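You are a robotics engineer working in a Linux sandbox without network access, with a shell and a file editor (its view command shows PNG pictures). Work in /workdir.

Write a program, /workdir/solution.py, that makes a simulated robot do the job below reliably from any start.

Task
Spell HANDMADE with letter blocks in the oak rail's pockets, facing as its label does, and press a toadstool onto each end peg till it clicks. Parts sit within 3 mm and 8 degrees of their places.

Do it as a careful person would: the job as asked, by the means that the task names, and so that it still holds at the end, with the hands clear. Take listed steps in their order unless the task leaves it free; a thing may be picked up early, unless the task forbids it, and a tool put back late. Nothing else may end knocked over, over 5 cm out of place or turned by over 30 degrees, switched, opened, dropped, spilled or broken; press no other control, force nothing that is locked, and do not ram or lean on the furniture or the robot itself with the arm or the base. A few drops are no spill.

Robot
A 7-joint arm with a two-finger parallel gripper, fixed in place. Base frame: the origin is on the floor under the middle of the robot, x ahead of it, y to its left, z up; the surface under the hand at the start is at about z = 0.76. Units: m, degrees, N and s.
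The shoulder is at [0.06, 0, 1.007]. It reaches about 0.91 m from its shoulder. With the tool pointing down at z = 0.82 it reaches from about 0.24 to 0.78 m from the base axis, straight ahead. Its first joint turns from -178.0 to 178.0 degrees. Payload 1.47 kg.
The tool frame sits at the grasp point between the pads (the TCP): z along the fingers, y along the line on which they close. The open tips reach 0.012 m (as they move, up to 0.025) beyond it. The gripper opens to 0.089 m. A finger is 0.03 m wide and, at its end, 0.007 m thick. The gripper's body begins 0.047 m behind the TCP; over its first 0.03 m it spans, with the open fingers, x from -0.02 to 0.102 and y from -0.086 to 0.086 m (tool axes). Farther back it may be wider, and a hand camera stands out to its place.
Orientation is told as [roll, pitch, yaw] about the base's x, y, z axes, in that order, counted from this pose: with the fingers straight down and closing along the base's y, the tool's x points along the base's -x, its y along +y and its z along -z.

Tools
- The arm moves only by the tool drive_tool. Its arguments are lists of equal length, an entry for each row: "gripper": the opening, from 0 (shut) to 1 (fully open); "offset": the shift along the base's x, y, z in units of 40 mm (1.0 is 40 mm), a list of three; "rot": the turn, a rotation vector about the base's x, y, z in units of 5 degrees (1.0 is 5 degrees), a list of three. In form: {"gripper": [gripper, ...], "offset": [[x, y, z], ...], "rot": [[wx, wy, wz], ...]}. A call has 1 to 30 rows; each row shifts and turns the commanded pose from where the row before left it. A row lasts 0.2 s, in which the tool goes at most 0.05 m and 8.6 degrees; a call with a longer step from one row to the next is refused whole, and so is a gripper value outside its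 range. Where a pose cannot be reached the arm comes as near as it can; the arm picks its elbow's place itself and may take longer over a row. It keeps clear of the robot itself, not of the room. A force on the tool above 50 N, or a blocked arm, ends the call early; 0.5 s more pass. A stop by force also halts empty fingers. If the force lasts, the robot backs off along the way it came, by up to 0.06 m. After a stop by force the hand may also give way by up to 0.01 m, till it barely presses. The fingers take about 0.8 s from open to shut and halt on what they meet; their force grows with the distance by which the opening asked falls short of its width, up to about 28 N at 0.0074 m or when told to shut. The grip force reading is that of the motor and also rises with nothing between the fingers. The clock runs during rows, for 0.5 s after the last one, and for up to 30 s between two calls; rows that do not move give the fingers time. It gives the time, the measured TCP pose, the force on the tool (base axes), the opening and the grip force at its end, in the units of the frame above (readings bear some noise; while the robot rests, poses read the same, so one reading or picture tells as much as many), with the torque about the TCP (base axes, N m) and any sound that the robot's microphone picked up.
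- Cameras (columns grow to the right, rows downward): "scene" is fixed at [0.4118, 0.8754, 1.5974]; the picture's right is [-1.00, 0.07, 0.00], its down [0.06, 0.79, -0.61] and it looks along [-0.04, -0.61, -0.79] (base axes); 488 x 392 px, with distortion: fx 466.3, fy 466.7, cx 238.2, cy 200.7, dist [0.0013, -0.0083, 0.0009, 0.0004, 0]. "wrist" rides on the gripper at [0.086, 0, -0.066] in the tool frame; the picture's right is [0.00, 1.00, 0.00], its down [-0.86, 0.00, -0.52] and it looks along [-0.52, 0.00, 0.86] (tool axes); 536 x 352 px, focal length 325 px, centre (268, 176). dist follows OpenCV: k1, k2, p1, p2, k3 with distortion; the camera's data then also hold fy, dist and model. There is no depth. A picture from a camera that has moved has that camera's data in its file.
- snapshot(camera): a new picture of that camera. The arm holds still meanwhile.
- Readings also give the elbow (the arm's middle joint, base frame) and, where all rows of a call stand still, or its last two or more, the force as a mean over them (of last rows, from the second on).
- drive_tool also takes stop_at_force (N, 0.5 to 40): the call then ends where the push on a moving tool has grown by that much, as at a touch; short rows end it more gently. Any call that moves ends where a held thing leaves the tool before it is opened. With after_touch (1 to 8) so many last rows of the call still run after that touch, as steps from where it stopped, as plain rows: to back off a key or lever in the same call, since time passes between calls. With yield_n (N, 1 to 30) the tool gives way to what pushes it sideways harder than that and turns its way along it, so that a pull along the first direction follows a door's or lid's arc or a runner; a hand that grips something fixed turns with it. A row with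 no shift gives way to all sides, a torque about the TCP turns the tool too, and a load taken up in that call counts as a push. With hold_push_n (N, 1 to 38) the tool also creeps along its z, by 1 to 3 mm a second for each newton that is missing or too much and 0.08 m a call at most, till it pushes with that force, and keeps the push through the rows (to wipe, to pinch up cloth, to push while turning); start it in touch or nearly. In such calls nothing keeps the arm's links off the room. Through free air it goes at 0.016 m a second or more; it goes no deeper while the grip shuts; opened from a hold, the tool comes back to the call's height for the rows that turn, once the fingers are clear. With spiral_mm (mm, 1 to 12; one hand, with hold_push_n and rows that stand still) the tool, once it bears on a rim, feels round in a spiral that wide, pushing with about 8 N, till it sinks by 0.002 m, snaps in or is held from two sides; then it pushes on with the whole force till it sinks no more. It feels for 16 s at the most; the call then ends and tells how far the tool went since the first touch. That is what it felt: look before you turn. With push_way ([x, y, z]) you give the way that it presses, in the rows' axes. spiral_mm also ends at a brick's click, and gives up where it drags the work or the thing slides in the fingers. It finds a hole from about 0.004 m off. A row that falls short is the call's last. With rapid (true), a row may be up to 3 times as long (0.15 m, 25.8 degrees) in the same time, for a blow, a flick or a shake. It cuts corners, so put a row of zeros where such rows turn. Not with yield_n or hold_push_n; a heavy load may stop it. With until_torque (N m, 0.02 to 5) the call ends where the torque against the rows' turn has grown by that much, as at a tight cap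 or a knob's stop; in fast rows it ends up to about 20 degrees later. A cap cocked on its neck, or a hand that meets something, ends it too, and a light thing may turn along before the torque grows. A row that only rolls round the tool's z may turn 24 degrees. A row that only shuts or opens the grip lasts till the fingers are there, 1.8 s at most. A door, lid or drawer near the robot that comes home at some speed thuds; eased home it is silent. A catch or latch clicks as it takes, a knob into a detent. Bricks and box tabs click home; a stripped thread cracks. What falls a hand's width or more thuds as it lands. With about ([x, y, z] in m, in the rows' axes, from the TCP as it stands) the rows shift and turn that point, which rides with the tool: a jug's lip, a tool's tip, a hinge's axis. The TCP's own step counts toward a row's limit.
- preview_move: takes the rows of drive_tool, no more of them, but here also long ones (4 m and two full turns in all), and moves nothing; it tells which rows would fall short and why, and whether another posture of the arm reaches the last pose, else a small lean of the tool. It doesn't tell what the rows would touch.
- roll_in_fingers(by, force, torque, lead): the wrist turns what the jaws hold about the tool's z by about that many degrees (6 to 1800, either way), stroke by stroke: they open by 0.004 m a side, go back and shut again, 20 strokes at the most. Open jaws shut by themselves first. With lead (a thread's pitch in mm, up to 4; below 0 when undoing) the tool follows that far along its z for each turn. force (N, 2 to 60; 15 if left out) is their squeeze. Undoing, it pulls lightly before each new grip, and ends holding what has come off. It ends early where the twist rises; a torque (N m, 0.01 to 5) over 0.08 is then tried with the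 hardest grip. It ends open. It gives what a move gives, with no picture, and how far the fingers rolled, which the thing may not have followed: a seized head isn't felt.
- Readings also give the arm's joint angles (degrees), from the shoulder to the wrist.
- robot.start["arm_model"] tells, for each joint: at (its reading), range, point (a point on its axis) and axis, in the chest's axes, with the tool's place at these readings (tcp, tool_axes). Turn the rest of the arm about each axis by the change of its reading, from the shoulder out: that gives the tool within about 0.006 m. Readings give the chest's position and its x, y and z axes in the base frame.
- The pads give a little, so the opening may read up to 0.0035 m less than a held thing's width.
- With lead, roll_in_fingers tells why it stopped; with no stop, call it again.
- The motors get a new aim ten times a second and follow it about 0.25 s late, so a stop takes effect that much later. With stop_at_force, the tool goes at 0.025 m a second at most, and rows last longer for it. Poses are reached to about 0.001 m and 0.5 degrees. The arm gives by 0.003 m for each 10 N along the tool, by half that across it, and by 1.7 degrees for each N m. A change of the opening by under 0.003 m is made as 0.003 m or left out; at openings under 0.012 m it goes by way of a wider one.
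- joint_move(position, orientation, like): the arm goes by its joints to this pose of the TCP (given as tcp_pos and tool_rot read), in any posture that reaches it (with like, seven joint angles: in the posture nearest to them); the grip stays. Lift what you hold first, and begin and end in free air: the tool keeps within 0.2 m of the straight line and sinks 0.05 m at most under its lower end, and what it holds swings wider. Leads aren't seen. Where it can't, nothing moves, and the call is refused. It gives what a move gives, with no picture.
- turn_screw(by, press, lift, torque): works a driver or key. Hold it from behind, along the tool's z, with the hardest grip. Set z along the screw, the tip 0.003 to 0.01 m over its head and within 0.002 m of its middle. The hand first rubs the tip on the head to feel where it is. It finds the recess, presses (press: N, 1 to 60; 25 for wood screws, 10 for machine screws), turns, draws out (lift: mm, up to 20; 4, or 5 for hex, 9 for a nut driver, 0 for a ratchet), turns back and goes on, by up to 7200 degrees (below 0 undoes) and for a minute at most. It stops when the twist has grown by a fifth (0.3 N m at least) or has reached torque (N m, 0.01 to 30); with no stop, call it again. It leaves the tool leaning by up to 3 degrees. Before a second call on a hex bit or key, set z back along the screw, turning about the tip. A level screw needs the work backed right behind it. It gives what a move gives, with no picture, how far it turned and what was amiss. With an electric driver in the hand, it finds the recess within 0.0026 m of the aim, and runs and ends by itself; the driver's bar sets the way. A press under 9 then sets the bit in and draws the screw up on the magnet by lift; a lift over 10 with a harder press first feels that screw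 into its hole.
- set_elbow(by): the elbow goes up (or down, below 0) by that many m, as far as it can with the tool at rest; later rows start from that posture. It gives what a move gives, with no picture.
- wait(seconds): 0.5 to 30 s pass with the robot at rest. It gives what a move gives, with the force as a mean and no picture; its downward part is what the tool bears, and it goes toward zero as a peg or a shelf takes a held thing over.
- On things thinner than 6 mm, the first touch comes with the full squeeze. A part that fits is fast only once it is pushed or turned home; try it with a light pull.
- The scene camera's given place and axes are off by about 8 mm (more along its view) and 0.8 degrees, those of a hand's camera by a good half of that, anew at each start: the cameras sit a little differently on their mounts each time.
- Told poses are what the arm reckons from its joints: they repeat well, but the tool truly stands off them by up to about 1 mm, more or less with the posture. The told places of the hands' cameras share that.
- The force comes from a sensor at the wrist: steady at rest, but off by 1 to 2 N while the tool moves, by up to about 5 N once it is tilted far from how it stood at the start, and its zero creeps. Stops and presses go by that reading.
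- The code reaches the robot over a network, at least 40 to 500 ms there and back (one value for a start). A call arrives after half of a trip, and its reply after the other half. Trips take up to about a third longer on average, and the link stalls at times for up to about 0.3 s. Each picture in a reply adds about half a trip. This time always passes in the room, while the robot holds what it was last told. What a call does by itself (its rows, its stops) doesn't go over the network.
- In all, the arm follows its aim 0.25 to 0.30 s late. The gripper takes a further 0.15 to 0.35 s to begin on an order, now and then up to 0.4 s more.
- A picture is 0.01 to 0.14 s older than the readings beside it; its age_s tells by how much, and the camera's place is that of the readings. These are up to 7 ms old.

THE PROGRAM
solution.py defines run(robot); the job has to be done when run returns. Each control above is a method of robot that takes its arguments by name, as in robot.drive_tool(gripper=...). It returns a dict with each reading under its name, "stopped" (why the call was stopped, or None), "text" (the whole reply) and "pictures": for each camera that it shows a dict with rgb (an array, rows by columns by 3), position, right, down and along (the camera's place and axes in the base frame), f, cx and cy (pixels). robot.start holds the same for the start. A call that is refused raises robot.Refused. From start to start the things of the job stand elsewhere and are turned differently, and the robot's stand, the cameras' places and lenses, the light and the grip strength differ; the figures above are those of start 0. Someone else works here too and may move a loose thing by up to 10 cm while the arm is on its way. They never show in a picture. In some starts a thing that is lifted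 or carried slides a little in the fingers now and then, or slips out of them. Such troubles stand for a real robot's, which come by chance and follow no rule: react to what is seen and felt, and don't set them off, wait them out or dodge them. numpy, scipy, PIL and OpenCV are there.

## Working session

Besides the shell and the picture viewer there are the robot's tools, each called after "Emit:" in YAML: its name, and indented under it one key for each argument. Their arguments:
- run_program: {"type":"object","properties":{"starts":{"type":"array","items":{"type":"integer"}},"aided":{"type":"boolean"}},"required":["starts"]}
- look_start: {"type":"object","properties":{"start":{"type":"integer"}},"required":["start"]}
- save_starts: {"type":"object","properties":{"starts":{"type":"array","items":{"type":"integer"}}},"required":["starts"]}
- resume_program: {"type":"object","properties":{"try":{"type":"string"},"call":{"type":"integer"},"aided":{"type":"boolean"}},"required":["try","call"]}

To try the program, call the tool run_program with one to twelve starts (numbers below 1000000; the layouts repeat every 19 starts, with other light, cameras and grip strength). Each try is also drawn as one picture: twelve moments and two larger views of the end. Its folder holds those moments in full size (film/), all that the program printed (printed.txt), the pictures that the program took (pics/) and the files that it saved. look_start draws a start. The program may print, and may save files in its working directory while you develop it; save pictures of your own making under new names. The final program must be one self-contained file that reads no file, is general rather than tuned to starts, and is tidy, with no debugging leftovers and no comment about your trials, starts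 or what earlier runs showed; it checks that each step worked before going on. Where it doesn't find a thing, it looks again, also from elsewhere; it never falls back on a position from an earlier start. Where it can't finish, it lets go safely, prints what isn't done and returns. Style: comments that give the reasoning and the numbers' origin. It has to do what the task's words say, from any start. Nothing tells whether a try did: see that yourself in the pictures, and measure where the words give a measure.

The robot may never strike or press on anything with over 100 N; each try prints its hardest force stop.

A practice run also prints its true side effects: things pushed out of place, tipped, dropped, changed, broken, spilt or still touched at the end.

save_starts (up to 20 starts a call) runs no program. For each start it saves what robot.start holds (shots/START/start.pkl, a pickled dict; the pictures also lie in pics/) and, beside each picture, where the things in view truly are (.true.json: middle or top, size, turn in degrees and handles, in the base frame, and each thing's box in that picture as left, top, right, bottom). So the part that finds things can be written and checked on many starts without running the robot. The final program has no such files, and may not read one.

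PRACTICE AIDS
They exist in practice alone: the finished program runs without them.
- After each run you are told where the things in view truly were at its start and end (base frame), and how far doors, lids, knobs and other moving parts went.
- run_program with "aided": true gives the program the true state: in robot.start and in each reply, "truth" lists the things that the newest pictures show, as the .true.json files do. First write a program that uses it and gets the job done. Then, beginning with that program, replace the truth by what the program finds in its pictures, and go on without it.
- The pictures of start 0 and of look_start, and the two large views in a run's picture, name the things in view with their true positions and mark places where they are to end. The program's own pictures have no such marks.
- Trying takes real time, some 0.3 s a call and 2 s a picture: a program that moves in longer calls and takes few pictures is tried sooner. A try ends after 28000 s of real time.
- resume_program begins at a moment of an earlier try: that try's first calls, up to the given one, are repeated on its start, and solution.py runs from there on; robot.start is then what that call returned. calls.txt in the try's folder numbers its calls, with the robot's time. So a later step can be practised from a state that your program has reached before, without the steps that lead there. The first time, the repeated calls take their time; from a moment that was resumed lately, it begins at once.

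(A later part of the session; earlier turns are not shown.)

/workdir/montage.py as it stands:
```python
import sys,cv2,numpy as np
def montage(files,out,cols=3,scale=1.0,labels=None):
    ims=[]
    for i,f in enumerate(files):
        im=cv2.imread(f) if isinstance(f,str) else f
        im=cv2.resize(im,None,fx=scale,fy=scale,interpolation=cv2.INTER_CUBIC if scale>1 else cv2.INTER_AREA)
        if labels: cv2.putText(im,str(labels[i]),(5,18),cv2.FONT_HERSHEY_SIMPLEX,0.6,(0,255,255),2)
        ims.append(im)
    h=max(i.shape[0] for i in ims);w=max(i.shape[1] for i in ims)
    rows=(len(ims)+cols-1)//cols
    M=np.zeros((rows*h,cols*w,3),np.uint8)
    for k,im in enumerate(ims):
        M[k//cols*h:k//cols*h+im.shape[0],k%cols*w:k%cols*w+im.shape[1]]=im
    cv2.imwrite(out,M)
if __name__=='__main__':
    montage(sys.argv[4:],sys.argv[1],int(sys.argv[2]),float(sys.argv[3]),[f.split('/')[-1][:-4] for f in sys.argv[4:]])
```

```bash
cd /workdir && cat dev_tail.py fault_drop.py chk.py show.py lib.py; ls runs | tail -30
```

```text
# ================= development logging =================
import pickle, time, traceback
_log = open('log.txt', 'w'); _pics = []
np.set_printoptions(suppress=True, precision=2, linewidth=220)
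_NAMES = {'red':'H','blue':'A','green':'N','orange':'D','purple':'M','pink':'E','teal':'F','black':'W','wooden':'toadstool'}
_print = print
_state = {}
def L(*a):
    _print(*a, file=_log, flush=True)
def print(*a):
    L('PRINT', *a); _print(*a)
def _rel(frame):
    sc = _state['job'].scene
    f = inverse(sc.rail) @ frame if sc.rail is not None else frame
    return '%s%s' % (np.round(f[:3, 3] * 1000, 1), np.round(turn_of(f[:3, :3]), 1))
def _wrap(cls, name, before=None, after=None):
    f = getattr(cls, name)
    def g(self, *a, **k):
        if before: before(self, *a, **k)
        r = f(self, *a, **k)
        if after: after(self, r, *a, **k)
        return r
    setattr(cls, name, g)
def _drove(arm, r, offsets, turns, **k):
    sc = _state['job'].scene; rp = arm.reply; _state['calls'] += 1
    extra = [l for l in rp['text'].split('\n') if l.startswith(('heard', 'out of'))]
    L('    go t=%.1f n=%d %s' % (rp['time'], len(offsets), k or ''), 'tcp', np.round(arm.tool[:3, 3] * 1000, 1), 'F', rp['wrist_force'], 'w', rp['gripper_width'], 'J', np.round(rp['joint angles'])[[2, 4, 6]].astype(int),
      ('held ' + _rel(arm.tool @ sc.in_hand)) if sc.held else '', (r or '')[:110], *extra)
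_drive = Arm.drive
def _drive2(arm, offsets, turns, **k):
    r = 'RAISED'
    try:
        r = _drive(arm, offsets, turns, **k); return r
    finally: _drove(arm, r, offsets, turns, **k)
Arm.drive = _drive2
class _Robot:
    def __init__(s, r): s._r = r
    def __getattr__(s, n): return getattr(s._r, n)
    def snapshot(s, camera):
        r = s._r.snapshot(camera=camera); _state['truth'] = r.get('truth', [])
        job = _state['job']; sc = job.scene
        p = dict(r['pictures'][camera]); p['rgb'] = cv2.imencode('.png', np.asarray(p['rgb']))[1]
        _pics.append(dict(camera=camera, pic=p, truth=r.get('truth'), tool=job.arm.tool, width=job.arm.width, mount=sc.mount, rail=sc.rail,
                          parts=[(q.kind, q.frame, q.slot, q is sc.held) for q in sc.parts], in_hand=sc.in_hand))
        L('  PIC', len(_pics) - 1, camera)
        return r
def _true(kind, frame):
    c = [t for t in _state.get('truth') or [] if ('letter' in t['name'] or 'toad' in t['name']) and _NAMES[t['name'].split()[0]] == kind]
    if not c: return ''
    t = min(c, key=lambda t: norm(t['centre'] - frame[:3, 3]))
    return 'err %s yaw %.0f/%.0f tilt %.0f/%s' % (np.round((frame[:3, 3] - t['centre']) * 1000, 1), heading(frame[:3, 0]), t['yaw'], angle_between(frame[:3, 2], UP), t.get('tilt'))
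def _parts(sc):
    for p in sc.parts:
        e = letter_evidence(p.readings)
        L('   part', p.kind, p.slot, _rel(p.frame), 'margin %.2f' % (e[0] - e[1:].max()), 'd %.2f' % p.distance)
def _railfit(sc, r, views, guess, reaches):
    L('    railfit', _rel(r[0]), 'share %.2f n %d worth %d' % r[1:])
_wrap(Scene, 'fit_rail', after=_railfit)
def _held_before(sc, view): _state['ih'] = sc.in_hand
def _held(sc, r, view):
    d = sc.in_hand[:3, 3] - _state['ih'][:3, 3]
    L('    held', sc.held.kind, 'slid', np.round(d * 1000, 1), np.round(turn_of(sc.in_hand[:3, :3] @ _state['ih'][:3, :3].T), 1), 'share %.2f' % sc.hold_share, _true(sc.held.kind, sc.held.frame))
_wrap(Scene, 'follow_held', _held_before, _held)
_wrap(Scene, 'take', lambda sc, part: _state.update(ih=inverse(sc.arm.tool) @ part.frame), _held)
def _fp_before(sc, view): _state['before'] = list(sc.parts)
def _fp(sc, r, view):
    for p in _state['before']:
        if p not in sc.parts: L('    GONE', p.kind, p.slot, _rel(p.frame))
    for p in sc.parts:
        if p not in _state['before']: L('    NEW', p.kind, _rel(p.frame))
_wrap(Scene, 'follow_parts', _fp_before, _fp)
_wrap(Job, 'survey', after=lambda j, r: (L('SURVEY rail', j.scene.rail[:3, 3] * 1000, heading(j.scene.rail[:3, 0]), 'mount', j.scene.mount[:3, 3] * 1000, turn_of(j.scene.mount[:3, :3])), _parts(j.scene)))
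_wrap(Job, 'fill', before=lambda j, slot: L('FILL', slot, SLOTS[slot][0], 'cpu %.0f' % time.process_time()))
_wrap(Job, 'pick', before=lambda j, part, plan: L(' PICK', part.kind, _rel(part.frame), 'lean %.0f->%.0f' % (lean_of(part.frame @ plan.hold), lean_of(plan.goal @ plan.hold)), 'w', plan.width, plan.opening, 'tilt %.0f->%.0f' % (angle_between(part.frame[:3, 2], UP), angle_between(plan.goal[:3, 2], UP)), 'goal', _rel(plan.goal), plan.slot, 'cpu %.0f' % time.process_time()))
for _n in ('insert', 'press_on', 'set_down', 'release', 'search', 'find_rail_again', 'inspect', 'press_on_top', 'examine', 'put_back', 'straighten', 'restore'):
    if hasattr(Job, _n): _wrap(Job, _n, before=lambda j, *a, _n=_n, **k: L(' ' + _n.upper()))
_fit_part = fit_part
def fit_part(views, kind, frame, sigma, reaches=(4, 3, 2), *a, **k):
    r = _fit_part(views, kind, frame, sigma, reaches, *a, **k)
    import sys
    who = sys._getframe(1).f_code.co_name
    if who in ('release',): L('   FIT', who, kind, _rel(r[0]), 'moved', np.round((r[0] - frame)[:3, 3] * 1000, 1), 'share %.2f n %d' % r[1:], _true(kind, r[0]))
    return r
def _added(sc, r, kind, frame, views):
    p = sc.parts[-1]
    if len(views) > 1: L('    IDENTIFIED', kind, p.slot, _rel(p.frame), _true(kind, p.frame))
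_wrap(Scene, 'add', after=_added)
_wrap(Arm, 'could_go', after=lambda a, r, *f: r or L('    refused', np.round(a.polar(f[1]), 2)))
_wrap(Job, '__init__', after=lambda j, r, robot: _state.update(job=j, calls=0))
_run = run
def run(robot):
    try:
        _run(_Robot(robot))
    except Exception:
        L(traceback.format_exc()); _print(traceback.format_exc()[-600:])
    L('END cpu %.0f' % time.process_time()); _parts(_state['job'].scene)
    pickle.dump(_pics, open('pics.pkl', 'wb'))

# ================= fault injection: drops =================
_rng = None
_ONLY = [8, 0, 9, 1]
_drops = collections.Counter()
_drive3 = Arm.drive
def _dropping(arm, offsets, turns, **k):
    global _rng
    job = _state['job']; sc = job.scene
    if _rng is None: _rng = np.random.default_rng(int(abs(sum(job.robot.start['tcp_pos'])) * 1e4) + 1)
    if sc.held and not k and len(offsets) > 9 and arm.tool[2, 3] > 0.89 and _drops[_state['slot']] < 1:
        _drops[_state['slot']] += 1
        n = int(_rng.integers(0, len(offsets) - 3))
        L('DROP', sc.held.kind, 'row', n, 'of', len(offsets))
        g = [0.0] * n + [(arm.width + 0.012) / FULL_OPENING] * 4
        arm.reply = arm.robot.drive_tool(gripper=g, offset=offsets[:n + 4], rot=turns[:n + 4])
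        arm.reply = arm.robot.drive_tool(gripper=[0.0], offset=[[0, 0, 0]], rot=[[0, 0, 0]])
        return 'left'
    return _drive3(arm, offsets, turns, **k)
Arm.drive = _dropping
def _work(self):
    self.attempt('rail', self.survey)
    for _ in range(2):
        for slot in _ONLY:
            _state['slot'] = slot
            for _ in range(TRIES):
                if self.done(slot) or not self.attempt(SLOTS[slot][0], self.fill, slot): break
    self.attempt('table', self.round_up); self.tidy()
    _print('RESULT', [self.done(s) for s in _ONLY])
Job.work = _work
Job.finish = lambda self: self.put_back()
"""summary of runs: chk.py prefix"""
import sys,glob,re
for d in sorted(glob.glob('/workdir/runs/%s*'%sys.argv[1]),key=lambda d:int(d.split('start')[-1])):
    try: L=open(d+'/log.txt').read()
    except Exception: print(d,'no log'); continue
    print(d.split('/')[-1],'pics',L.count('  PIC'),'picks',L.count(' PICK'),'setdown',L.count(' SET_DOWN'),'search',L.count(' SEARCH'),'railagain',L.count('FIND_RAIL'),'top',L.count('PRESS_ON_TOP'),'snap',L.count('heard: snap'),'heard',sorted(set(re.findall('heard: (.*)',L))-{'snap'}),
      'ins tries',[s.split(' RELEASE')[0].count("'stop_at_force': 6") for s in L.split(' INSERT')[1:]],'peg',[s.split(' RELEASE')[0].count("'stop_at_force': 5") for s in L.split(' PRESS_ON\n')[1:]],'TB' if 'Traceback' in L else '',re.findall('END (.*)',L))
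"""show.py run cols zoom n n n ...: pictures with the parts as believed AFTER the picture"""
from lib import *
from montage import montage
P=load_pics(sys.argv[1]);ims=[];z=float(sys.argv[3]);ns=[int(a) for a in sys.argv[4:]]
for n in ns:
    v=view_of(P[n]);Q=P[min(n+1,len(P)-1)];E=[]
    if Q['rail'] is not None and P[n]['camera']=='wrist':
        parts=[(k,(P[n]['tool']@Q['in_hand'] if any(h2 and k2==k for k2,_,_,h2 in P[n]['parts']) and (h or norm(f[:3,3]-(P[n]['tool']@Q['in_hand'])[:3,3])<.03) else f)) for k,f,s,h in Q['parts'] if not h or any(h2 for _,_,_,h2 in P[n]['parts'])]
        sol=[solids(k,f) for k,f in parts]
        E=[rail_edges(v,Q['rail'],2,sum(sol,[]))]
        for i,(k,f) in enumerate(parts): E+=part_edges(v,k,f,2,sum(sol[:i]+sol[i+1:],[rail_box(Q['rail'])]))
    ims.append(overlay(v,E,z=z))
montage(ims,'v/a.png',int(sys.argv[2]),1.0,ns)
import glob,pickle,sys,time
for f in sorted(glob.glob('/workdir/src/*.py'),key=lambda f:(f.split('/')[-1].split('_')[0])): exec(compile(open(f).read(),f,'exec'))
np.set_printoptions(suppress=True,precision=2,linewidth=200)
cv2.setNumThreads(1)
NAMES={'red':'H','blue':'A','green':'N','orange':'D','purple':'M','pink':'E','teal':'F','black':'W','wooden':'toadstool'}
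def true_things(tr):
    return [(NAMES[t['name'].split()[0]],pose(rot_z(t['yaw']),np.array(t['centre'])),t) for t in tr if 'letter' in t['name'] or 'toad' in t['name']]
def true_rail(tr):
    r=[t for t in tr if 'rail' in t['name']][0]; return pose(rot_z(r['yaw']),[*r['centre'][:2],0.8])
def load_pics(run):
    return pickle.load(open('/workdir/runs/%s/pics.pkl'%run,'rb'))
def view_of(P):
    p=dict(P['pic']);p['rgb']=cv2.imdecode(p['rgb'],1)
    v=View(p,P['mount'],finger_boxes(P['width'],P['tool'])) if P['camera']=='wrist' else View(p)
    v.raw=p['rgb'][:,:,::-1].copy();return v
def overlay(v,edges,centre=None,z=1.0,size=None):
    size=size or tuple(int(a*z) for a in v.size)
    c=v.size/2 if centre is None else centre
    M=np.array([[z,0,size[0]/2-z*c[0]],[0,z,size[1]/2-z*c[1]]])
    im=cv2.warpAffine(v.raw,M,size,flags=cv2.INTER_CUBIC)
    for e in edges:
        if len(e.points):
            for q,a in zip(v.project(e.points),e.agreeing()): cv2.circle(im,tuple(np.round(M@[*q,1]).astype(int).tolist()),1,(0,255,0) if a else (0,0,255),-1)
    return im
011_start35
011_start36
011_start37
013_start25
013_start38
014_start19
014_start20
014_start24
014_start25
014_start37
014_start38
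014_start44
014_start56
014_start63
014_start75
014_start82
014_start94
015_start10
015_start12
015_start13
015_start2
015_start4
015_start8
016_start4
017_start10
017_start12
017_start13
017_start2
017_start4
017_start8
```

```bash
cd /workdir && cat t19.py t13.py t27.py; python3 -m pyflakes --version; awk 'length>120{print FILENAME": "FNR": "length}' src/*.py
```

```text
"""replay follow_held on recorded pictures"""
from lib import *
import os
from multiprocessing import Pool
def one(run):
    P=load_pics(run);out=[]
    for n,p in enumerate(P):
        if not any(h for *_,h in p['parts']) or n==0 or not any(h for *_,h in P[n-1]['parts']): continue
        if abs(p['tool'][2,3]-P[n-1]['tool'][2,3])>0.08 and p['tool'][2,3]<0.83: continue
        class A: tool=p['tool']; width=p['width']
        sc=Scene(A); sc.rail=p['rail']; sc.in_hand=p['in_hand']
        for k,f,s,h in p['parts']:
            q=Part(k,f);q.slot=s;sc.parts.append(q)
            if h: sc.held=q; q.frame=p['tool']@p['in_hand']
        v=view_of(p); sc.follow_held(v)
        T=[t for k,f,t in true_things(p['truth']) if k==sc.held.kind]
        if not T: continue
        t=min(T,key=lambda t:norm(t['centre']-sc.held.frame[:3,3]))
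        e=(sc.held.frame[:3,3]-t['centre'])*1000
        out.append((run,n,sc.held.kind,norm(e[:2]),e[2],angle_between(sc.held.frame[:3,2],UP)-t['tilt'],getattr(sc,'hold_share',0)))
    return out
runs=[r for r in sorted(os.listdir('runs')) if r.startswith(tuple(sys.argv[1:])) and r not in('011_start25','011_start37')]
with Pool(2) as pool: R=sum(pool.map(one,runs),[])
a=np.array([r[3:] for r in R]);print(len(R),np.percentile(a,[0,1,50,99,100],axis=0))
for r in R:
    if r[3]>3.2 or abs(r[4])>1.8 or abs(r[5])>1.9 or r[6]<0.7: print(r[:3],np.round(r[3:],2))
from lib import *
from montage import montage
run=sys.argv[1];P=load_pics(run);ims=[]
for n in map(int,sys.argv[2:]):
    v=view_of(P[n]);Q=P[n+1]
    k=[k for k,f,s,h in P[n]['parts'] if h][0]
    f=P[n]['tool']@Q['in_hand']
    ims.append(overlay(v,part_edges(v,k,f,2),np.array([268,250]),2.4,(400,520)))
    ims.append(cv2.cvtColor((cv2.warpAffine(v.paint(k),np.array([[2.4,0,200-2.4*268],[0,2.4,260-2.4*250]]),(400,520))*255).astype(np.uint8),cv2.COLOR_GRAY2BGR))
montage(ims,'v/a.png',4,1.0)
"""offline planning: t27.py run:pic:kind ..."""
from lib import *
class FakeRobot:
    start=pickle.load(open('/workdir/shots/1/start.pkl','rb'))
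    Refused=Exception
def job_at(run,n):
    P=load_pics(run); job=Job(FakeRobot()); sc=job.scene; p=P[n]
    sc.rail=p['rail']; sc.table=sc.rail[2,3]-0.04; sc.mount=p['mount']
    for q in P[2:13]+P[max(13,n-4):n]:
        q['mount']=p['mount']; v=view_of(q); bare=v.paint('cloth')*v.uncovered()
        ahead=v.flatten(bare,pose(place=UP*sc.table),[MAP_SPAN]*2,MAP_CELL)>0.5
        cells=np.arange(len(ahead))*MAP_CELL-MAP_SPAN
        sc.cloth|=ahead&(np.hypot(cells-v.place[0],cells[:,None]-v.place[1])<0.45)
    for k,f,s,h in p['parts']: q=Part(k,f); q.slot=s; sc.parts.append(q)
    job.arm.could_go=lambda *a: True
    return job,P
def chain(job,part):
    for step in range(4):
        t0=time.time(); plan=job.planner.detour(part)
        if not plan: print('   none %.1fs'%(time.time()-t0)); return False
        a,b=part.frame@plan.hold,plan.goal@plan.hold
        print('   tilt %.0f->%.0f lean %.0f->%.0f cam %+.1f w %.3f/%.3f pad %s low %.1f %.1f goal %s %.1fs'%(angle_between(part.frame[:3,2],UP),angle_between(plan.goal[:3,2],UP),lean_of(a),lean_of(b),a[2,0],plan.width,plan.opening,
           np.round(inverse(plan.hold)[:3,3]*1000),(lowest(a,plan.width)-job.scene.table)*1000,(lowest(b,plan.width)-job.scene.table)*1000,plan.goal[:2,3],time.time()-t0))
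        part.frame=plan.goal
        if part.frame[2,2]>0.9: return True
if __name__=='__main__':
  for a in sys.argv[1:]:
    run,n,kind=a.split(':'); n=int(n); job,P=job_at('015_start'+run,n); sc=job.scene
    if kind=='T':
        kind=TOADSTOOL; views=[view_of(P[n-1]),view_of(P[n])]
        sc.identify(kind,views,crossing(views,[v.on_level(v.size/2,0.78) for v in views]))
    part=min(sc.loose(kind),key=lambda p:p.frame[2,2]); print(a,part.frame[:3,3],part.frame[:3,2])
    chain(job,part)
src/f_scene.py: 210: 121
src/h_job.py: 75: 124
src/h_job.py: 185: 125
src/h_job.py: 289: 121
src/h_job.py: 385: 126
python3.13: No module named pyflakes
```

```bash
cd /workdir && for s in 2 4 8 12; do echo == $s; grep -E "FILL|PICK|PRINT|DROP|held .* slid|IDENT|FIT rel" runs/017_start$s/log.txt | grep -v "    go " | cut -c1-170 | head -70; done
```

```text
== 2
FILL 8 toadstool cpu 8
 PICK toadstool [-348.   -10.9  -16.5][-0.  -0.  46.4] lean 0->0 w 0.038 0.054 tilt 0->0 goal [-203.    -0.    23.5][ 0.  0. 80.] 8 cpu 9
    held toadstool slid [-0.7  1.6 -0.4] [-0.5  0.   0. ] share 0.74 err [ 1.1 -2.6 -0.4] yaw -1/-92 tilt 0/1
    held toadstool slid [ 0.5 -1.  -0.1] [-0.1  0.1 -0. ] share 0.79 err [ 1.5 -2.1  0. ] yaw 35/-56 tilt 0/0
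    held toadstool slid [-0.3 -0.1 -0.1] [-0.  -0.1  0. ] share 0.77 err [ 2.  -1.6  0.6] yaw 35/-56 tilt 0/0
   FIT release toadstool [-203.    -0.3   23.5][ 0.  -0.  81.1] moved [-0.2 -0.2  0. ] share 0.90 n 91 err [ 1.5 -1.7 -0.6] yaw 36/-56 tilt 0/0
FILL 0 H cpu 10
 PICK H [ 287.4 -102.4  -15.3][ -0.   -0.  -48.6] lean 0->0 w 0.022 0.038 tilt 0->0 goal [-154.    0.   13.][0. 0. 0.] 0 cpu 11
    held H slid [-0.5 -1.1 -0.2] [-0.2  0.5 -0.1] share 0.98 err [ 0.6 -1.5 -0.3] yaw -94/-94 tilt 1/0
DROP H row 5 of 19
PRINT H: it slipped out of the fingers
FILL 0 H cpu 11
    IDENTIFIED H None [156.4  14.5  11.6][-89.9  -3.6   4.4] err [ 1.4 -1.9 -0.1] yaw -40/-40 tilt 90/90
 PICK H [156.4  14.5  11.6][-89.9  -3.6   4.4] lean 0->0 w 0.05 0.066 tilt 90->90 goal [285.9 -85.7 -28.6][-53.   90.1 -90.1] None cpu 14
    held H slid [ 0.6 -1.4 -0.2] [-0.  -0.2 -0.3] share 0.88 err [ 1.3 -2.5  0. ] yaw -40/-40 tilt 90/90
    held H slid [ 2.4  2.  -0.3] [-0.2 -2.  -0. ] share 0.86 err [ 0.6 -1.9  0.3] yaw -164/-164 tilt 90/90
    held H slid [ 0.5 -0.1  0.1] [-0.   0.2 -0. ] share 0.87 err [ 1.  -1.6  0.1] yaw -164/-164 tilt 90/90
   FIT release H [286.3 -85.  -28.9][-52.9  90.1 -90.2] moved [ 0.8 -0.1  0.2] share 0.97 n 147 err [ 1.7 -1.5 -0.1] yaw -164/-164 tilt 90/90
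FILL 0 H cpu 15
 PICK H [286.3 -85.  -28.9][-52.9  90.1 -90.2] lean 55->35 w 0.034 0.05 tilt 90->0 goal [285.9 -85.7 -15.1][0. 0. 0.] None cpu 15
    held H slid [0.3 0.8 0.2] [-0.1  0.2 -0.1] share 0.97 err [ 0.8 -0.9 -0.1] yaw -164/-164 tilt 90/90
    held H slid [ 0.1 -1.8  0.8] [ 0.1  0.6 -0.1] share 0.93 err [ 2.1 -0.9  0. ] yaw -45/-45 tilt 1/1
    held H slid [-0.   0.1  0.5] [0.  0.5 0. ] share 0.97 err [ 2.  -0.4 -0.2] yaw -46/-46 tilt 1/1
   FIT release H [286.3 -85.5 -15. ][-0.  -0.   0.7] moved [ 0.4 -0.1  0. ] share 0.84 n 114 err [ 2.3 -0.9 -0.2] yaw -45/-45 tilt 0/0
FILL 0 H cpu 17
 PICK H [286.3 -85.5 -15. ][-0.  -0.   0.7] lean 0->0 w 0.022 0.038 tilt 0->0 goal [-154.    0.   13.][0. 0. 0.] 0 cpu 17
    held H slid [-0.2 -0.1 -0.1] [ 0.1 -0.1  0.1] share 0.94 err [ 1.2 -1.9 -0.3] yaw -45/-45 tilt 0/0
    held H slid [ 0.9  0.3 -0.7] [-0.3 -0.5 -0. ] share 0.83 err [ 1.9 -2.   0.4] yaw -45/-45 tilt 12/11
    held H slid [-0.4 -0.7 -0. ] [ 0.1 -0.1 -0. ] share 0.82 err [ 2.3 -0.9  0.4] yaw -45/-45 tilt 11/11
   FIT release H [-153.2   -0.4   13. ][0.  0.  0.4] moved [ 0.3 -0.9 -0. ] share 0.96 n 94 err [ 1.7 -1.8  0.3] yaw -44/-45 tilt 0/0
FILL 9 toadstool cpu 19
 PICK toadstool [ 162.7 -101.4  -17.2][-0.   0.  47.7] lean 0->0 w 0.038 0.054 tilt 0->0 goal [203.    0.   23.5][  0.   0. -60.] 9 cpu 20
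    held toadstool slid [-0.5  2.  -0.3] [-0.   0.1 -0. ] share 0.85 err [ 0.3 -2.3 -0.5] yaw 3/-120 tilt 0/0
DROP toadstool row 5 of 16
PRINT toadstool: it slipped out of the fingers
FILL 9 toadstool cpu 20
    IDENTIFIED toadstool None [237.9 -90.4 -20.7][-17.1 179.2   0. ] err [ 0.5 -2.1 -0. ] yaw 146/-105 tilt 180/180
 PICK toadstool [237.9 -90.4 -20.7][-17.1 179.2   0. ] lean 35->65 w 0.038 0.054 tilt 180->80 goal [ 243.8 -110.   -21.4][-100.1   13.8  114.7] None cpu 25
    held toadstool slid [-2.  -0.5 -0.1] [-0.1  0.1  0.2] share 0.22 err [-0.6 -0.1 -3.8] yaw 134/-104 tilt 180/173
    held toadstool slid [-5.1  0.9 -0.1] [-0.6 11.4  0.9] share 0.42 err [-0.2  1.6 -4.5] yaw 84/4 tilt 69/80
    held toadstool slid [-1.6  0.2  1.7] [-0.5 -2.9  1. ] share 0.56 err [ 0.2  1.3 -7.4] yaw 55/14 tilt 83/91
   FIT release toadstool [ 245.5 -110.3  -20.2][-106.1   10.6  111.7] moved [ 0.7 -0.6  0.2] share 0.25 n 35 err [-3.4  4.2  1.4] yaw 46/0 tilt 85/71
PRINT toadstool: it doesn't stand as it should
FILL 9 toadstool cpu 27
    IDENTIFIED toadstool None [ 252.4 -111.3  -21.7][  41.3  -73.5 -103.1] err [ 0.8 -1.3 -0. ] yaw -166/0 tilt 71/71
 PICK toadstool [ 252.4 -111.3  -21.7][  41.3  -73.5 -103.1] lean 35->36 w 0.038 0.054 tilt 71->0 goal [ 296.6 -116.5  -15.5][0. 0. 0.] None cpu 29
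    held toadstool slid [-0.5 -0.6  0.2] [ 0.1 -0.7 -0.2] share 0.67 err [ 1.6 -1.4 -1.5] yaw -166/-1 tilt 70/71
PRINT toadstool: it slipped out of the fingers
FILL 9 toadstool cpu 29
    IDENTIFIED toadstool None [132.2 -72.9 -21.3][72.9  4.8 27.9] err [ 1.1 -1.7 -0.4] yaw -21/136 tilt 72/72
PRINT toadstool: no grasp was found
FILL 1 A cpu 33
 PICK A [-269.7  -34.6  -14.3][  0.    0.  -42.5] lean 15->15 w 0.022 0.038 tilt 0->0 goal [-110.    0.   13.][0. 0. 0.] 1 cpu 33
    held A slid [ 0.   1.5 -0.3] [-0.3  0.3  0.2] share 0.77 err [ 1.9 -2.4  0. ] yaw -88/-87 tilt 0/0
    held A slid [ 0.1 -1.  -0.1] [-0.1 -1.5 -0.1] share 0.99 err [ 1.3 -2.4 -0.3] yaw -45/-45 tilt 11/11
    held A slid [-0.1 -0.1 -0.1] [ 0.1 -0.1 -0. ] share 0.94 err [ 2.  -1.8 -0.2] yaw -44/-44 tilt 11/12
   FIT release A [-110.5   -0.2   12.9][-0.   0.   0.4] moved [-0.5  0.3 -0.1] share 1.00 n 76 err [ 1.5 -1.6 -0.1] yaw -44/-44 tilt 0/0
FILL 9 toadstool cpu 35
PRINT toadstool: no grasp was found
== 4
FILL 8 toadstool cpu 9
 PICK toadstool [-243.2 -158.8  -16.4][ 0.  -0.  51.4] lean 0->0 w 0.038 0.054 tilt 0->0 goal [-203.     0.    23.5][  0.   0. 160.] 8 cpu 10
    held toadstool slid [-0.7  0.1 -0.2] [ 0.1  0.1 -0. ] share 0.88 err [-0.3 -1.2 -0.1] yaw 3/-27 tilt 0/0
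DROP toadstool row 3 of 16
PRINT toadstool: it slipped out of the fingers
FILL 8 toadstool cpu 10
    IDENTIFIED toadstool None [-200.5 -147.3  -18.7][ 79.2 100.8  83.9] err [ 0.7 -0.   0.4] yaw 67/72 tilt 109/111
 PICK toadstool [-200.5 -147.3  -18.7][ 79.2 100.8  83.9] lean 20->9 w 0.022 0.034 tilt 109->80 goal [-228.3 -183.   -21.5][ 67.  -46.2 -33.1] None cpu 13
    held toadstool slid [-0.5  0.2  0.3] [-0.   0.1  0.1] share 0.87 err [ 1.5  0.1 -0.1] yaw 69/72 tilt 109/111
PRINT toadstool: the fingers didn't close on it as they should
FILL 8 toadstool cpu 14
    IDENTIFIED toadstool None [-204.6 -162.   -22. ][-2.5 78.2 73.1] err [ 1.2 -0.2  0.1] yaw 69/95 tilt 72/72
 PICK toadstool [-204.6 -162.   -22. ][-2.5 78.2 73.1] lean 15->57 w 0.038 0.054 tilt 72->0 goal [-271.8 -191.8  -16.5][  -0.   -0. -150.] None cpu 16
    held toadstool slid [-1.   0.3 -0.1] [0. 0. 0.] share 0.85 err [ 0.2 -0.5  0.4] yaw 69/95 tilt 72/72
PRINT toadstool: the fingers didn't close on it as they should
FILL 8 toadstool cpu 17
 PICK toadstool [-205.2 -162.9  -21.7][-2.6 78.2 73.1] lean 25->47 w 0.038 0.05 tilt 72->0 goal [-226.4 -181.7  -16.5][ 0.  0. 30.] None cpu 17
    held toadstool slid [-0.7 -0.4  0. ] [-0. -0.  0.] share 0.70 err [ 0.4 -0.4  1.5] yaw 76/96 tilt 72/71
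PRINT toadstool: the fingers didn't close on it as they should
FILL 8 toadstool cpu 18
 PICK toadstool [-202.9 -166.2  -21.5][-7.3 79.  78.7] lean 0->1 w 0.022 0.038 tilt 72->71 goal [-226.2 -181.5  -22. ][ 3.8 75.7 65.4] None cpu 19
    held toadstool slid [ 0.1 -0.1  0. ] [ 0.  -0.2  0.4] share 0.85 err [1.  0.2 1.4] yaw 67/94 tilt 72/72
    held toadstool slid [ 0.3 -0.3  0.2] [ 0.  -0.2  0.4] share 0.92 err [1.5 0.2 1. ] yaw 58/87 tilt 72/72
    held toadstool slid [-0.4  0.3 -0.2] [-0.   0.1  0. ] share 0.88 err [ 1.3 -0.6  0.7] yaw 58/88 tilt 71/71
   FIT release toadstool [-225.5 -181.   -22.3][ 5.6 77.6 66.3] moved [ 0.8 -0.2 -0.4] share 0.90 n 121 err [ 1.  -0.4  0.7] yaw 61/87 tilt 73/72
FILL 8 toadstool cpu 20
 PICK toadstool [-225.5 -181.   -22.3][ 5.6 77.6 66.3] lean 35->38 w 0.038 0.05 tilt 73->0 goal [-271.6 -191.7  -16.5][ 0.  0. -0.] None cpu 20
    held toadstool slid [-0.7  0.2  0.3] [ 0.1 -1.1 -0.1] share 0.61 err [ 1.2 -0.2 -0.1] yaw 60/87 tilt 72/72
    held toadstool slid [ 1.   0.8 -0.5] [-0.1 -1.5  0.2] share 0.79 err [1.3 0.3 0.6] yaw -46/28 tilt 2/1
    held toadstool slid [2.  0.4 2.8] [ 0.2 -0.  -0.2] share 0.84 err [ 1.1 -0.   0.9] yaw -46/28 tilt 0/3
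   FIT release toadstool [-273.  -192.5  -16.3][-0.  -0.   1.7] moved [-1.5  0.4  0.2] share 0.80 n 100 err [ 0.8 -1.2  0.7] yaw -44/28 tilt 0/0
FILL 8 toadstool cpu 22
 PICK toadstool [-273.  -192.5  -16.3][-0.  -0.   1.7] lean 0->0 w 0.038 0.054 tilt 0->0 goal [-203.     0.    23.5][  0.   0. 100.] 8 cpu 22
    held toadstool slid [-0.7  0.  -0.2] [ 0.1  0.1 -0. ] share 0.94 err [ 0.1 -0.9 -0.1] yaw -49/29 tilt 0/0
    held toadstool slid [-0.8 -0.  -0.4] [0.1 0.2 0. ] share 0.87 err [ 1.2 -0.2  0.8] yaw 54/131 tilt 1/0
    held toadstool slid [-0.4 -0.  -0.3] [ 0.  -0.2  0. ] share 0.88 err [ 1.1 -0.5  0.6] yaw 54/131 tilt 0/0
   FIT release toadstool [-203.     0.3   23.5][-0.   0.  99.5] moved [0.2 0.2 0. ] share 0.97 n 95 err [ 1.7 -0.1 -0.4] yaw 54/132 tilt 0/0
FILL 0 H cpu 24
 PICK H [311.4  12.9 -15.1][-0.   0.  30.3] lean 0->0 w 0.022 0.038 tilt 0->0 goal [-154.    0.   13.][0. 0. 0.] 0 cpu 24
    held H slid [ 0.  -0.9 -0.5] [-0.3 -0.4 -0.2] share 0.86 err [0.6 0.5 0.5] yaw -17/-16 tilt 1/0
DROP H row 9 of 18
PRINT H: it slipped out of the fingers
FILL 0 H cpu 24
    IDENTIFIED H None [-40.1  50.5 -23.4][ -1.3 -90.   -1.3] err [0.4 0.3 0. ] yaw -36/45 tilt 90/90
 PICK H [-39.5  50.  -23.1][ -1.4 -90.   -1.4] lean 0->0 w 0.05 0.066 tilt 90->90 goal [-310.3   26.1  -23. ][ 23.9 -87.7  23.9] None cpu 30
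    held H slid [-0.5 -0.5  0.2] [ 0.1 -0.3 -0.2] share 0.84 err [-0.6 -0.1 -0.3] yaw 13/-57 tilt 90/90
    held H slid [-12.   -0.3  18.2] [ -0.  -25.3   0.1] share 0.71 err [ -3.7 -12.2 -18.8] yaw 74/-133 tilt 90/90
    held H slid [-0.1 -0.3  0. ] [ 0. -0. -0.] share 0.37 err [ -1.3  -2.8 -22.6] yaw -143/-106 tilt 90/90
   FIT release H [-309.2   26.7  -23.6][ 18.6 -88.6  18.6] moved [ 2.2 -0.2 -0. ] share 0.23 n 25 err [ -2.8 -11.    0. ] yaw 160/-98 tilt 90/90
PRINT H: it doesn't stand as it should
FILL 0 H cpu 31
    IDENTIFIED H None [-315.1   36.8  -23.6][ 24.9 -87.5  24.9] err [0.4 0.3 0.1] yaw -39/-98 tilt 90/90
 PICK H [-315.1   36.8  -23.6][ 24.9 -87.5  24.9] lean 40->50 w 0.022 0.038 tilt 90->0 goal [-380.4  -22.4  -15.6][0. 0. 0.] None cpu 34
    held H slid [-0.2  0.2  0.3] [-0.1 -0.1 -0.2] share 0.95 err [ 0.4 -0.3  0.6] yaw 159/46 tilt 90/90
    held H slid [ 0.2  0.  -0.1] [ 0.1  0.4 -0.1] share 0.99 err [ 1.2 -0.4 -0.6] yaw -46/-46 tilt 0/0
    held H slid [-0.   0.1 -0. ] [0.  0.9 0. ] share 0.99 err [ 1.6  0.1 -0.9] yaw -46/-46 tilt 1/0
   FIT release H [-380.2  -23.   -15.7][ 0.  -0.  -0.3] moved [-0.2 -0.5 -0. ] share 0.93 n 103 err [ 1.3 -0.2 -0. ] yaw -47/-46 tilt 0/0
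FILL 0 H cpu 36
 PICK H [-380.2  -23.   -15.7][ 0.  -0.  -0.3] lean 0->0 w 0.022 0.038 tilt 0->0 goal [-154.    0.   13.][0. 0. 0.] 0 cpu 36
    held H slid [-0.1 -0.4 -0.2] [-0.1 -0.5 -0.1] share 0.99 err [1.2 0.3 0.3] yaw -46/-46 tilt 0/0
    held H slid [ 0.2 -0.2  4.1] [-0.3 -2.   0. ] share 0.88 err [1.3 0.2 0.8] yaw -46/-46 tilt 12/12
    held H slid [-0.3  0.2 -0.2] [ 0.  0. -0.] share 0.94 err [ 0.8 -0.1  0.8] yaw -46/-46 tilt 12/11
   FIT release H [-153.     0.5   13. ][0.  0.  0.1] moved [ 1.  -0.4 -0. ] share 0.87 n 81 err [ 1.7 -0.9  0.9] yaw -46/-46 tilt 0/0
FILL 9 toadstool cpu 38
 PICK toadstool [ 135.7 -141.2  -17.4][-0.  0. 48.] lean 0->0 w 0.038 0.054 tilt 0->0 goal [203.    0.   23.5][  0.   0. -20.] 9 cpu 39
    held toadstool slid [-0.8  0.1 -0.2] [ 0.1 -0.  -0. ] share 0.91 err [-0.8 -0.2 -0.2] yaw 1/160 tilt 0/0
DROP toadstool row 3 of 10
PRINT toadstool: it slipped out of the fingers
FILL 9 toadstool cpu 39
    IDENTIFIED toadstool None [101.3 -54.9 -20.5][-149.3 -100.6   -0. ] err [0.8 0.2 0.2] yaw 22/-38 tilt 180/180
== 8
FILL 8 toadstool cpu 9
 PICK toadstool [-362.4 -104.9  -16.5][-0.   0.  45.7] lean 0->0 w 0.038 0.054 tilt 0->0 goal [-203.     0.    23.5][0. 0. 0.] 8 cpu 10
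    held toadstool slid [-0.6  0.8 -0.1] [ 0.  -0.2 -0. ] share 0.90 err [ 0.6  0.3 -0.5] yaw 2/-140 tilt 0/0
    held toadstool slid [ 1.3 -0.8 -0.3] [-0.   0.3 -0. ] share 0.88 err [ 0.6 -0.1  0.2] yaw -45/173 tilt 0/0
    held toadstool slid [-0.   0.7 -0.3] [ 0.  -0.1 -0. ] share 0.92 err [-0.3  0.8  0.1] yaw -45/173 tilt 0/0
   FIT release toadstool [-202.9   -0.    23.5][0.  0.  2.3] moved [ 0.  -0.1  0. ] share 0.95 n 87 err [ 0.4  0.1 -0. ] yaw -43/173 tilt 0/0
FILL 0 H cpu 11
 PICK H [167.2 -82.2 -15.7][   0.    -0.  -122.2] lean 0->0 w 0.022 0.038 tilt 0->0 goal [-154.   -0.   13.][0. 0. 0.] 0 cpu 11
    held H slid [-0.1 -1.5 -0.1] [0.1 0.5 0. ] share 0.96 err [-0.7  1.1 -0.1] yaw -167/-167 tilt 1/0
DROP H row 5 of 17
PRINT H: it slipped out of the fingers
FILL 0 H cpu 11
    IDENTIFIED H None [ 13.9 -61.1 -22.7][-122.3   10.2  122.3] err [-0.1  0.9  0. ] yaw 149/-157 tilt 90/90
    IDENTIFIED N None [   6.2 -107.9  -28.5][   7.9 -123.5 -123.5] err [-0.6  0.2  0.2] yaw 142/-38 tilt 90/90
 PICK H [ 14.8 -61.2 -23.6][-122.1   10.5  122.1] lean 0->0 w 0.05 0.066 tilt 90->90 goal [-128.5 -131.5  -23.6][ 112.4   26.7 -112.4] None cpu 18
    held H slid [-0.3  0.6 -0.2] [-0.3 -0.3  0.1] share 0.98 err [-0.2  0.4  0.1] yaw -110/-54 tilt 90/90
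    held H slid [ 0.2 -0.7  2.4] [-0.  -1.3  0. ] share 0.97 err [-0.9  0.7  0.6] yaw -113/100 tilt 90/90
    held H slid [ 0.3  0.6 -0.1] [-0.  -0.1  0. ] share 1.00 err [0.1 0.6 0.2] yaw -43/63 tilt 90/90
   FIT release H [-128.9 -132.   -23.1][ 112.2   27.  -112.2] moved [-0.5  0.3 -0.1] share 0.98 n 132 err [-0.5  0.2 -0.2] yaw -135/162 tilt 90/90
FILL 0 H cpu 19
 PICK H [-128.9 -132.   -23.1][ 112.2   27.  -112.2] lean 40->50 w 0.022 0.038 tilt 90->0 goal [-128.8 -132.1  -15. ][0. 0. 0.] None cpu 20
    held H slid [-0.7  1.2 -0.2] [-0.2  0.1  0.1] share 0.98 err [1.8 0.1 0.5] yaw 101/-92 tilt 90/90
    held H slid [ 2.  -1.7  0.2] [ 0.  -0.1 -0. ] share 0.95 err [-0.7  1.5  0.7] yaw -45/-45 tilt 0/1
    held H slid [-0.   0.4  0.1] [-0.  -0.1  0. ] share 0.97 err [-0.7  1.3 -0.4] yaw -45/-45 tilt 0/1
   FIT release H [-127.4 -132.9  -15.4][ 0.  -0.  -0.1] moved [ 1.  -2.1  0.1] share 0.98 n 104 err [ 0.5 -0.1 -0.1] yaw -45/-45 tilt 0/0
FILL 0 H cpu 21
 PICK H [-127.4 -132.9  -15.4][ 0.  -0.  -0.1] lean 0->0 w 0.022 0.038 tilt 0->0 goal [-154.    0.   13.][0. 0. 0.] 0 cpu 22
    held H slid [-0.1 -0.9 -0.1] [-0.1 -0.3  0. ] share 0.91 err [-0.2  0.7  0.1] yaw -45/-45 tilt 0/0
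    held H slid [ 0.1 -0.   0.2] [ 0.  -0.5 -0. ] share 0.95 err [-0.7  1.3 -0.2] yaw -45/-45 tilt 11/11
    held H slid [ 0.4 -0.2 -0.2] [ 0.  -0.2  0. ] share 0.97 err [-0.1  0.5 -0.2] yaw -45/-45 tilt 11/11
   FIT release H [-153.1    0.5   12.9][-0.  -0.  -0.1] moved [ 1.  -0.3 -0.1] share 0.88 n 81 err [0.4 0.5 0.3] yaw -45/-45 tilt 0/0
FILL 9 toadstool cpu 23
 PICK toadstool [292.6  -3.8 -17. ][ 0.   0.  44.2] lean 0->0 w 0.038 0.054 tilt 0->0 goal [203.    0.   23.5][ 0.  0. 60.] 9 cpu 24
    held toadstool slid [-0.9 -0.3 -0. ] [-0.2  0.1 -0. ] share 0.89 err [-0.2  1.5 -0.6] yaw -4/-132 tilt 0/0
    held toadstool slid [ 0.6 -0.1  0. ] [-0.1  0.4 -0. ] share 0.93 err [-1.1  1.5 -0.5] yaw 15/-113 tilt 0/0
    held toadstool slid [-0.1  0.3 -0.2] [ 0.  -0.1  0. ] share 0.88 err [-0.6  1.6 -0.1] yaw 15/-113 tilt 0/1
   FIT release toadstool [202.7   0.   23.6][-0.  -0.  59.9] moved [-0.2  0.2  0.1] share 0.83 n 76 err [-1.1  1.  -1.1] yaw 15/-113 tilt 0/0
FILL 1 A cpu 26
 PICK A [-301.4   26.3  -14.6][  -0.     0.  -106.1] lean 0->0 w 0.022 0.038 tilt 0->0 goal [-110.    0.   13.][0. 0. 0.] 1 cpu 26
    held A slid [ 0.   0.7 -0.4] [-0.1 -0.4  0.1] share 0.95 err [0.1 0.9 0.2] yaw -151/-151 tilt 0/0
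DROP A row 26 of 30
PRINT A: it slipped out of the fingers
FILL 1 A cpu 26
    IDENTIFIED A None [-46.3  89.9 -22.6][ 17.9 -88.7  17.9] err [ 0.2  0.1 -0.2] yaw 62/-150 tilt 90/90
 PICK A [-46.3  89.9 -22.6][ 17.9 -88.7  17.9] lean 20->70 w 0.022 0.038 tilt 90->0 goal [-135.2 -112.7  -15.5][  -0.   -0. -150.] None cpu 29
    held A slid [-0.3  0.8 -0.2] [ 0.  -0.1 -0.3] share 0.88 err [-0.2  0.8 -0.1] yaw 115/-144 tilt 90/90
    held A slid [ 9.6 -0.6 -6.7] [ 0.1 -2.2 -0.3] share 0.65 err [-11.5   2.4  11.5] yaw 165/166 tilt 2/9
PRINT A: something is in the way
    held A slid [-0.4 -1.9  0.6] [-0.1 -1.2  0. ] share 0.58 err [-11.6   4.6  11. ] yaw 165/165 tilt 1/11
    held A slid [0.3 1.5 0.2] [-0.   1.4  0. ] share 0.64 err [-9.8  2.9 11. ] yaw -16/-16 tilt 88/78
    held A slid [-5.3 -0.7 12. ] [ 0.  11.7 -0. ] share 0.87 err [-1.3  1.   2.7] yaw 165/166 tilt 12/11
    held A slid [-0.3 -0.1  0.1] [ 0.  -0.1 -0. ] share 0.92 err [-1.2  0.4  2.5] yaw 165/165 tilt 0/1
   FIT release A [-135.9 -112.5  -15.8][  -0.    -0.  -150.2] moved [1.  0.4 0. ] share 1.00 n 108 err [ 0.   0.7 -0.1] yaw 165/165 tilt 0/0
FILL 1 A cpu 33
 PICK A [-135.9 -112.5  -15.8][  -0.    -0.  -150.2] lean 0->0 w 0.022 0.038 tilt 0->0 goal [-110.    0.   13.][0. 0. 0.] 1 cpu 33
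    held A slid [ 0.3  1.6 -0.3] [ 0.1 -0.4 -0.1] share 0.99 err [0.2 0.2 0.1] yaw 165/165 tilt 0/0
    held A slid [-0.8 -1.   0.1] [ 0.  -0.2 -0. ] share 0.98 err [0.2 0.2 0.7] yaw -45/-45 tilt 11/11
    held A slid [-0.5 -0.2 -0. ] [0. 0. 0.] share 0.97 err [-0.8  0.6  0.3] yaw -45/-45 tilt 11/11
   FIT release A [-109.5    0.3   13. ][ 0.  -0.  -0.4] moved [ 0.6 -0.1 -0. ] share 0.81 n 74 err [-0.1 -0.   0.2] yaw -46/-45 tilt 0/0
== 12
FILL 8 toadstool cpu 8
 PICK toadstool [-317.  -167.7  -16.5][ 0.  -0.  42.8] lean 0->0 w 0.038 0.054 tilt 0->0 goal [-203.     0.    23.5][  0.   0. 140.] 8 cpu 9
    held toadstool slid [-1.2  1.5 -0.3] [ 0.1  0.3 -0. ] share 0.91 err [-0.1 -1.3 -0.6] yaw -2/-178 tilt 0/0
DROP toadstool row 7 of 13
PRINT toadstool: it slipped out of the fingers
FILL 8 toadstool cpu 9
    IDENTIFIED toadstool None [-285.8  -86.8  -20.3][-178.2  -25.5    0. ] err [ 0.3 -1.6  0.4] yaw -30/-71 tilt 180/180
 PICK toadstool [-285.8  -86.8  -20.3][-178.2  -25.5    0. ] lean 35->65 w 0.022 0.038 tilt 180->80 goal [-422.7 -123.6  -21.5][ -80.4  -69.4 -124.3] None cpu 14
PRINT toadstool: things aren't as they were last seen
FILL 8 toadstool cpu 15
 PICK toadstool [-286.9  -86.2  -20.4][171.9  53.5   0. ] lean 35->65 w 0.022 0.03 tilt 180->80 goal [-423.  -124.   -21.5][ -72.5  -89.1 -136.9] None cpu 18
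PRINT toadstool: things aren't as they were last seen
FILL 8 toadstool cpu 19
 PICK toadstool [-287.   -86.2  -20.6][159.8  82.7   0. ] lean 35->65 w 0.022 0.03 tilt 180->80 goal [-423.1 -124.1  -21.5][ 52.4  93.9 126.5] None cpu 22
PRINT toadstool: things aren't as they were last seen
FILL 8 toadstool cpu 23
    IDENTIFIED toadstool None [-285.8  -86.8  -20.3][-108.1  143.9    0. ] err [ 0.2 -1.6  0.3] yaw -153/-71 tilt 180/180
 PICK toadstool [-285.8  -86.8  -20.3][-108.1  143.9    0. ] lean 35->65 w 0.022 0.038 tilt 180->80 goal [-422.7 -123.6  -21.5][-76.8  26.7 -31.8] None cpu 28
PRINT toadstool: there is no room for the fingers
FILL 8 toadstool cpu 28
 PICK toadstool [-286.7  -86.5  -20.5][-121.9  132.4    0. ] lean 0->0 w 0.022 0.038 tilt 180->180 goal [-423.1 -124.1  -20.8][ 59.1 170.    0. ] None cpu 44
PRINT toadstool: things aren't as they were last seen
FILL 8 toadstool cpu 44
    IDENTIFIED toadstool None [-285.9  -86.8  -20.6][-160.8  -80.9   -0. ] err [ 0.2 -1.5  0.1] yaw 7/-71 tilt 180/180
 PICK toadstool [-285.9  -86.8  -20.6][-160.8  -80.9   -0. ] lean 35->65 w 0.022 0.038 tilt 180->80 goal [-422.8 -123.6  -21.5][ 52.4  93.8 126.5] None cpu 50
    held toadstool slid [-4.2 -0.9 -0.2] [ 0.1 -0.  -0.1] share 0.57 err [-2.5  3.7 -1.5] yaw 10/-71 tilt 180/180
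    held toadstool slid [ 3.5  1.  -4.9] [-0.1  4.2  0.1] share 0.77 err [-1.3 -0.4  3.1] yaw 100/-128 tilt 76/80
    held toadstool slid [ 1. -0. -0.] [-0.  -0.1 -0. ] share 0.68 err [-0.6 -0.5  3.2] yaw 99/-111 tilt 80/85
   FIT release toadstool [-420.3 -121.   -21.4][ 44.1 104.7 110.1] moved [3.6 0.  0.1] share 0.83 n 110 err [ 1.8 -0.6 -0.7] yaw 95/-62 tilt 90/94
FILL 0 H cpu 51
 PICK H [-135.3 -116.6  -15.1][  0.    0.  -83.7] lean 0->0 w 0.022 0.038 tilt 0->0 goal [-154.    0.   13.][0. 0. 0.] 0 cpu 52
    held H slid [-0.3  1.7 -0.3] [ 0.3 -0.5 -0.5] share 0.91 err [ 1.1 -1.  -0. ] yaw -130/-130 tilt 1/0
DROP H row 7 of 13
PRINT H: it slipped out of the fingers
FILL 0 H cpu 52
    IDENTIFIED H None [-109.2  -60.3  -22.5][ 24.   87.7 -24. ] err [ 1.3 -1.4 -0. ] yaw 58/-77 tilt 90/90
 PICK H [-109.2  -60.3  -22.5][ 24.   87.7 -24. ] lean 5->5 w 0.022 0.03 tilt 90->90 goal [-150.3 -123.9  -22.8][ 111.    28.8 -111. ] None cpu 56
    held H slid [-0.1  0.6 -0.1] [-0.2 -0.1  0.2] share 0.90 err [ 0.6 -1.1  0.1] yaw -1/69 tilt 90/90
    held H slid [2.7 0.2 0.1] [ 0.1 -0.2 -0.1] share 1.00 err [ 0.5 -0.5  0.5] yaw 159/-8 tilt 90/90
    held H slid [ 0. -0. -0.] [ 0.   0.1 -0. ] share 0.98 err [ 1.1 -1.3  0.2] yaw 151/-8 tilt 90/90
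   FIT release H [-150.1 -124.3  -23.5][ 111.1   28.6 -111.1] moved [-0.3 -0.5  0. ] share 0.99 n 131 err [ 0.6 -0.8 -0.3] yaw -12/162 tilt 90/90
FILL 0 H cpu 57
 PICK H [-150.1 -124.3  -23.5][ 111.1   28.6 -111.1] lean 40->50 w 0.022 0.038 tilt 90->0 goal [-150.4 -123.9  -15.6][0. 0. 0.] None cpu 58
    held H slid [-0.5 -1.2 -0.1] [0.  0.  0.1] share 0.95 err [ 2.4 -1.5  0.1] yaw 95/-84 tilt 90/90
    held H slid [ 2.6  1.1 -0. ] [ 0.1 -0.7 -0.2] share 0.91 err [ 0.6 -0.7 -0.4] yaw -47/-46 tilt 1/0
    held H slid [ 0.3  0.1 -0.1] [-0.   0.3 -0. ] share 0.91 err [ 1.  -0.9  0. ] yaw -46/-46 tilt 0/1
   FIT release H [-149.2 -124.5  -15.4][ 0. -0.  0.] moved [ 0.8 -1.   0.1] share 0.96 n 108 err [ 1.6 -1.3 -0.3] yaw -47/-46 tilt 0/0
FILL 0 H cpu 59
 PICK H [-149.2 -124.5  -15.4][ 0. -0.  0.] lean 0->0 w 0.022 0.038 tilt 0->0 goal [-154.    0.   13.][0. 0. 0.] 0 cpu 59
    held H slid [ 0.3 -0.3 -0.2] [-0.  -0.5  0.4] share 0.87 err [ 1.3 -0.5 -0.1] yaw -47/-47 tilt 1/0
    held H slid [1.2 0.4 0.9] [-0.1 -0.3  0. ] share 0.96 err [ 1.3 -2.4  0.9] yaw -46/-46 tilt 11/11
    held H slid [-0.5  0.1  0.4] [-0.1 -0.2  0. ] share 0.96 err [ 0.8 -1.4  0.8] yaw -46/-46 tilt 11/11
   FIT release H [-154.4    0.3   13. ][ 0.  -0.  -0.1] moved [-0.   0.5 -0. ] share 0.91 n 84 err [ 0.8 -0.9 -0.4] yaw -46/-46 tilt 0/0
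FILL 9 toadstool cpu 61
 PICK toadstool [ 329.4 -159.6  -16.5][ 0.   0.  48.2] lean 0->0 w 0.038 0.054 tilt 0->0 goal [203.   -0.   23.5][  0.   0. -80.] 9 cpu 62
    held toadstool slid [-0.4  1.2 -0.2] [-0.4  0.1  0. ] share 0.86 err [ 0.9 -1.5 -0.6] yaw -2/20 tilt 0/1
DROP toadstool row 1 of 17
PRINT toadstool: it slipped out of the fingers
FILL 9 toadstool cpu 62
    IDENTIFIED toadstool None [ 258.8 -126.7  -20.8][-177.2  -31.7   -0. ] err [ 1.1 -1.6 -0.2] yaw -26/76 tilt 180/180
 PICK toadstool [ 258.8 -126.7  -20.8][-177.2  -31.7   -0. ] lean 35->65 w 0.038 0.054 tilt 180->80 goal [ 254.5 -135.   -21.5][-50.3 -62.8  18.8] None cpu 67
PRINT toadstool: things aren't as they were last seen
FILL 9 toadstool cpu 68
    IDENTIFIED toadstool None [ 258.8 -126.9  -20.5][-72.8 164.6  -0. ] err [ 1.  -1.7  0.2] yaw -179/76 tilt 180/180
 PICK toadstool [ 258.8 -126.9  -20.5][-72.8 164.6  -0. ] lean 35->65 w 0.038 0.054 tilt 180->80 goal [ 254.6 -135.   -21.5][-94.6  -2.2  98.9] None cpu 73
PRINT toadstool: things aren't as they were last seen
FILL 9 toadstool cpu 73
 PICK toadstool [ 260.3 -127.1  -20.3][-112.5  140.5    0. ] lean 35->65 w 0.038 0.054 tilt 180->80 goal [ 256.  -135.5  -21.5][-88.2 -17.7  83.7] None cpu 78
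PRINT toadstool: things aren't as they were last seen
FILL 9 toadstool cpu 78
```

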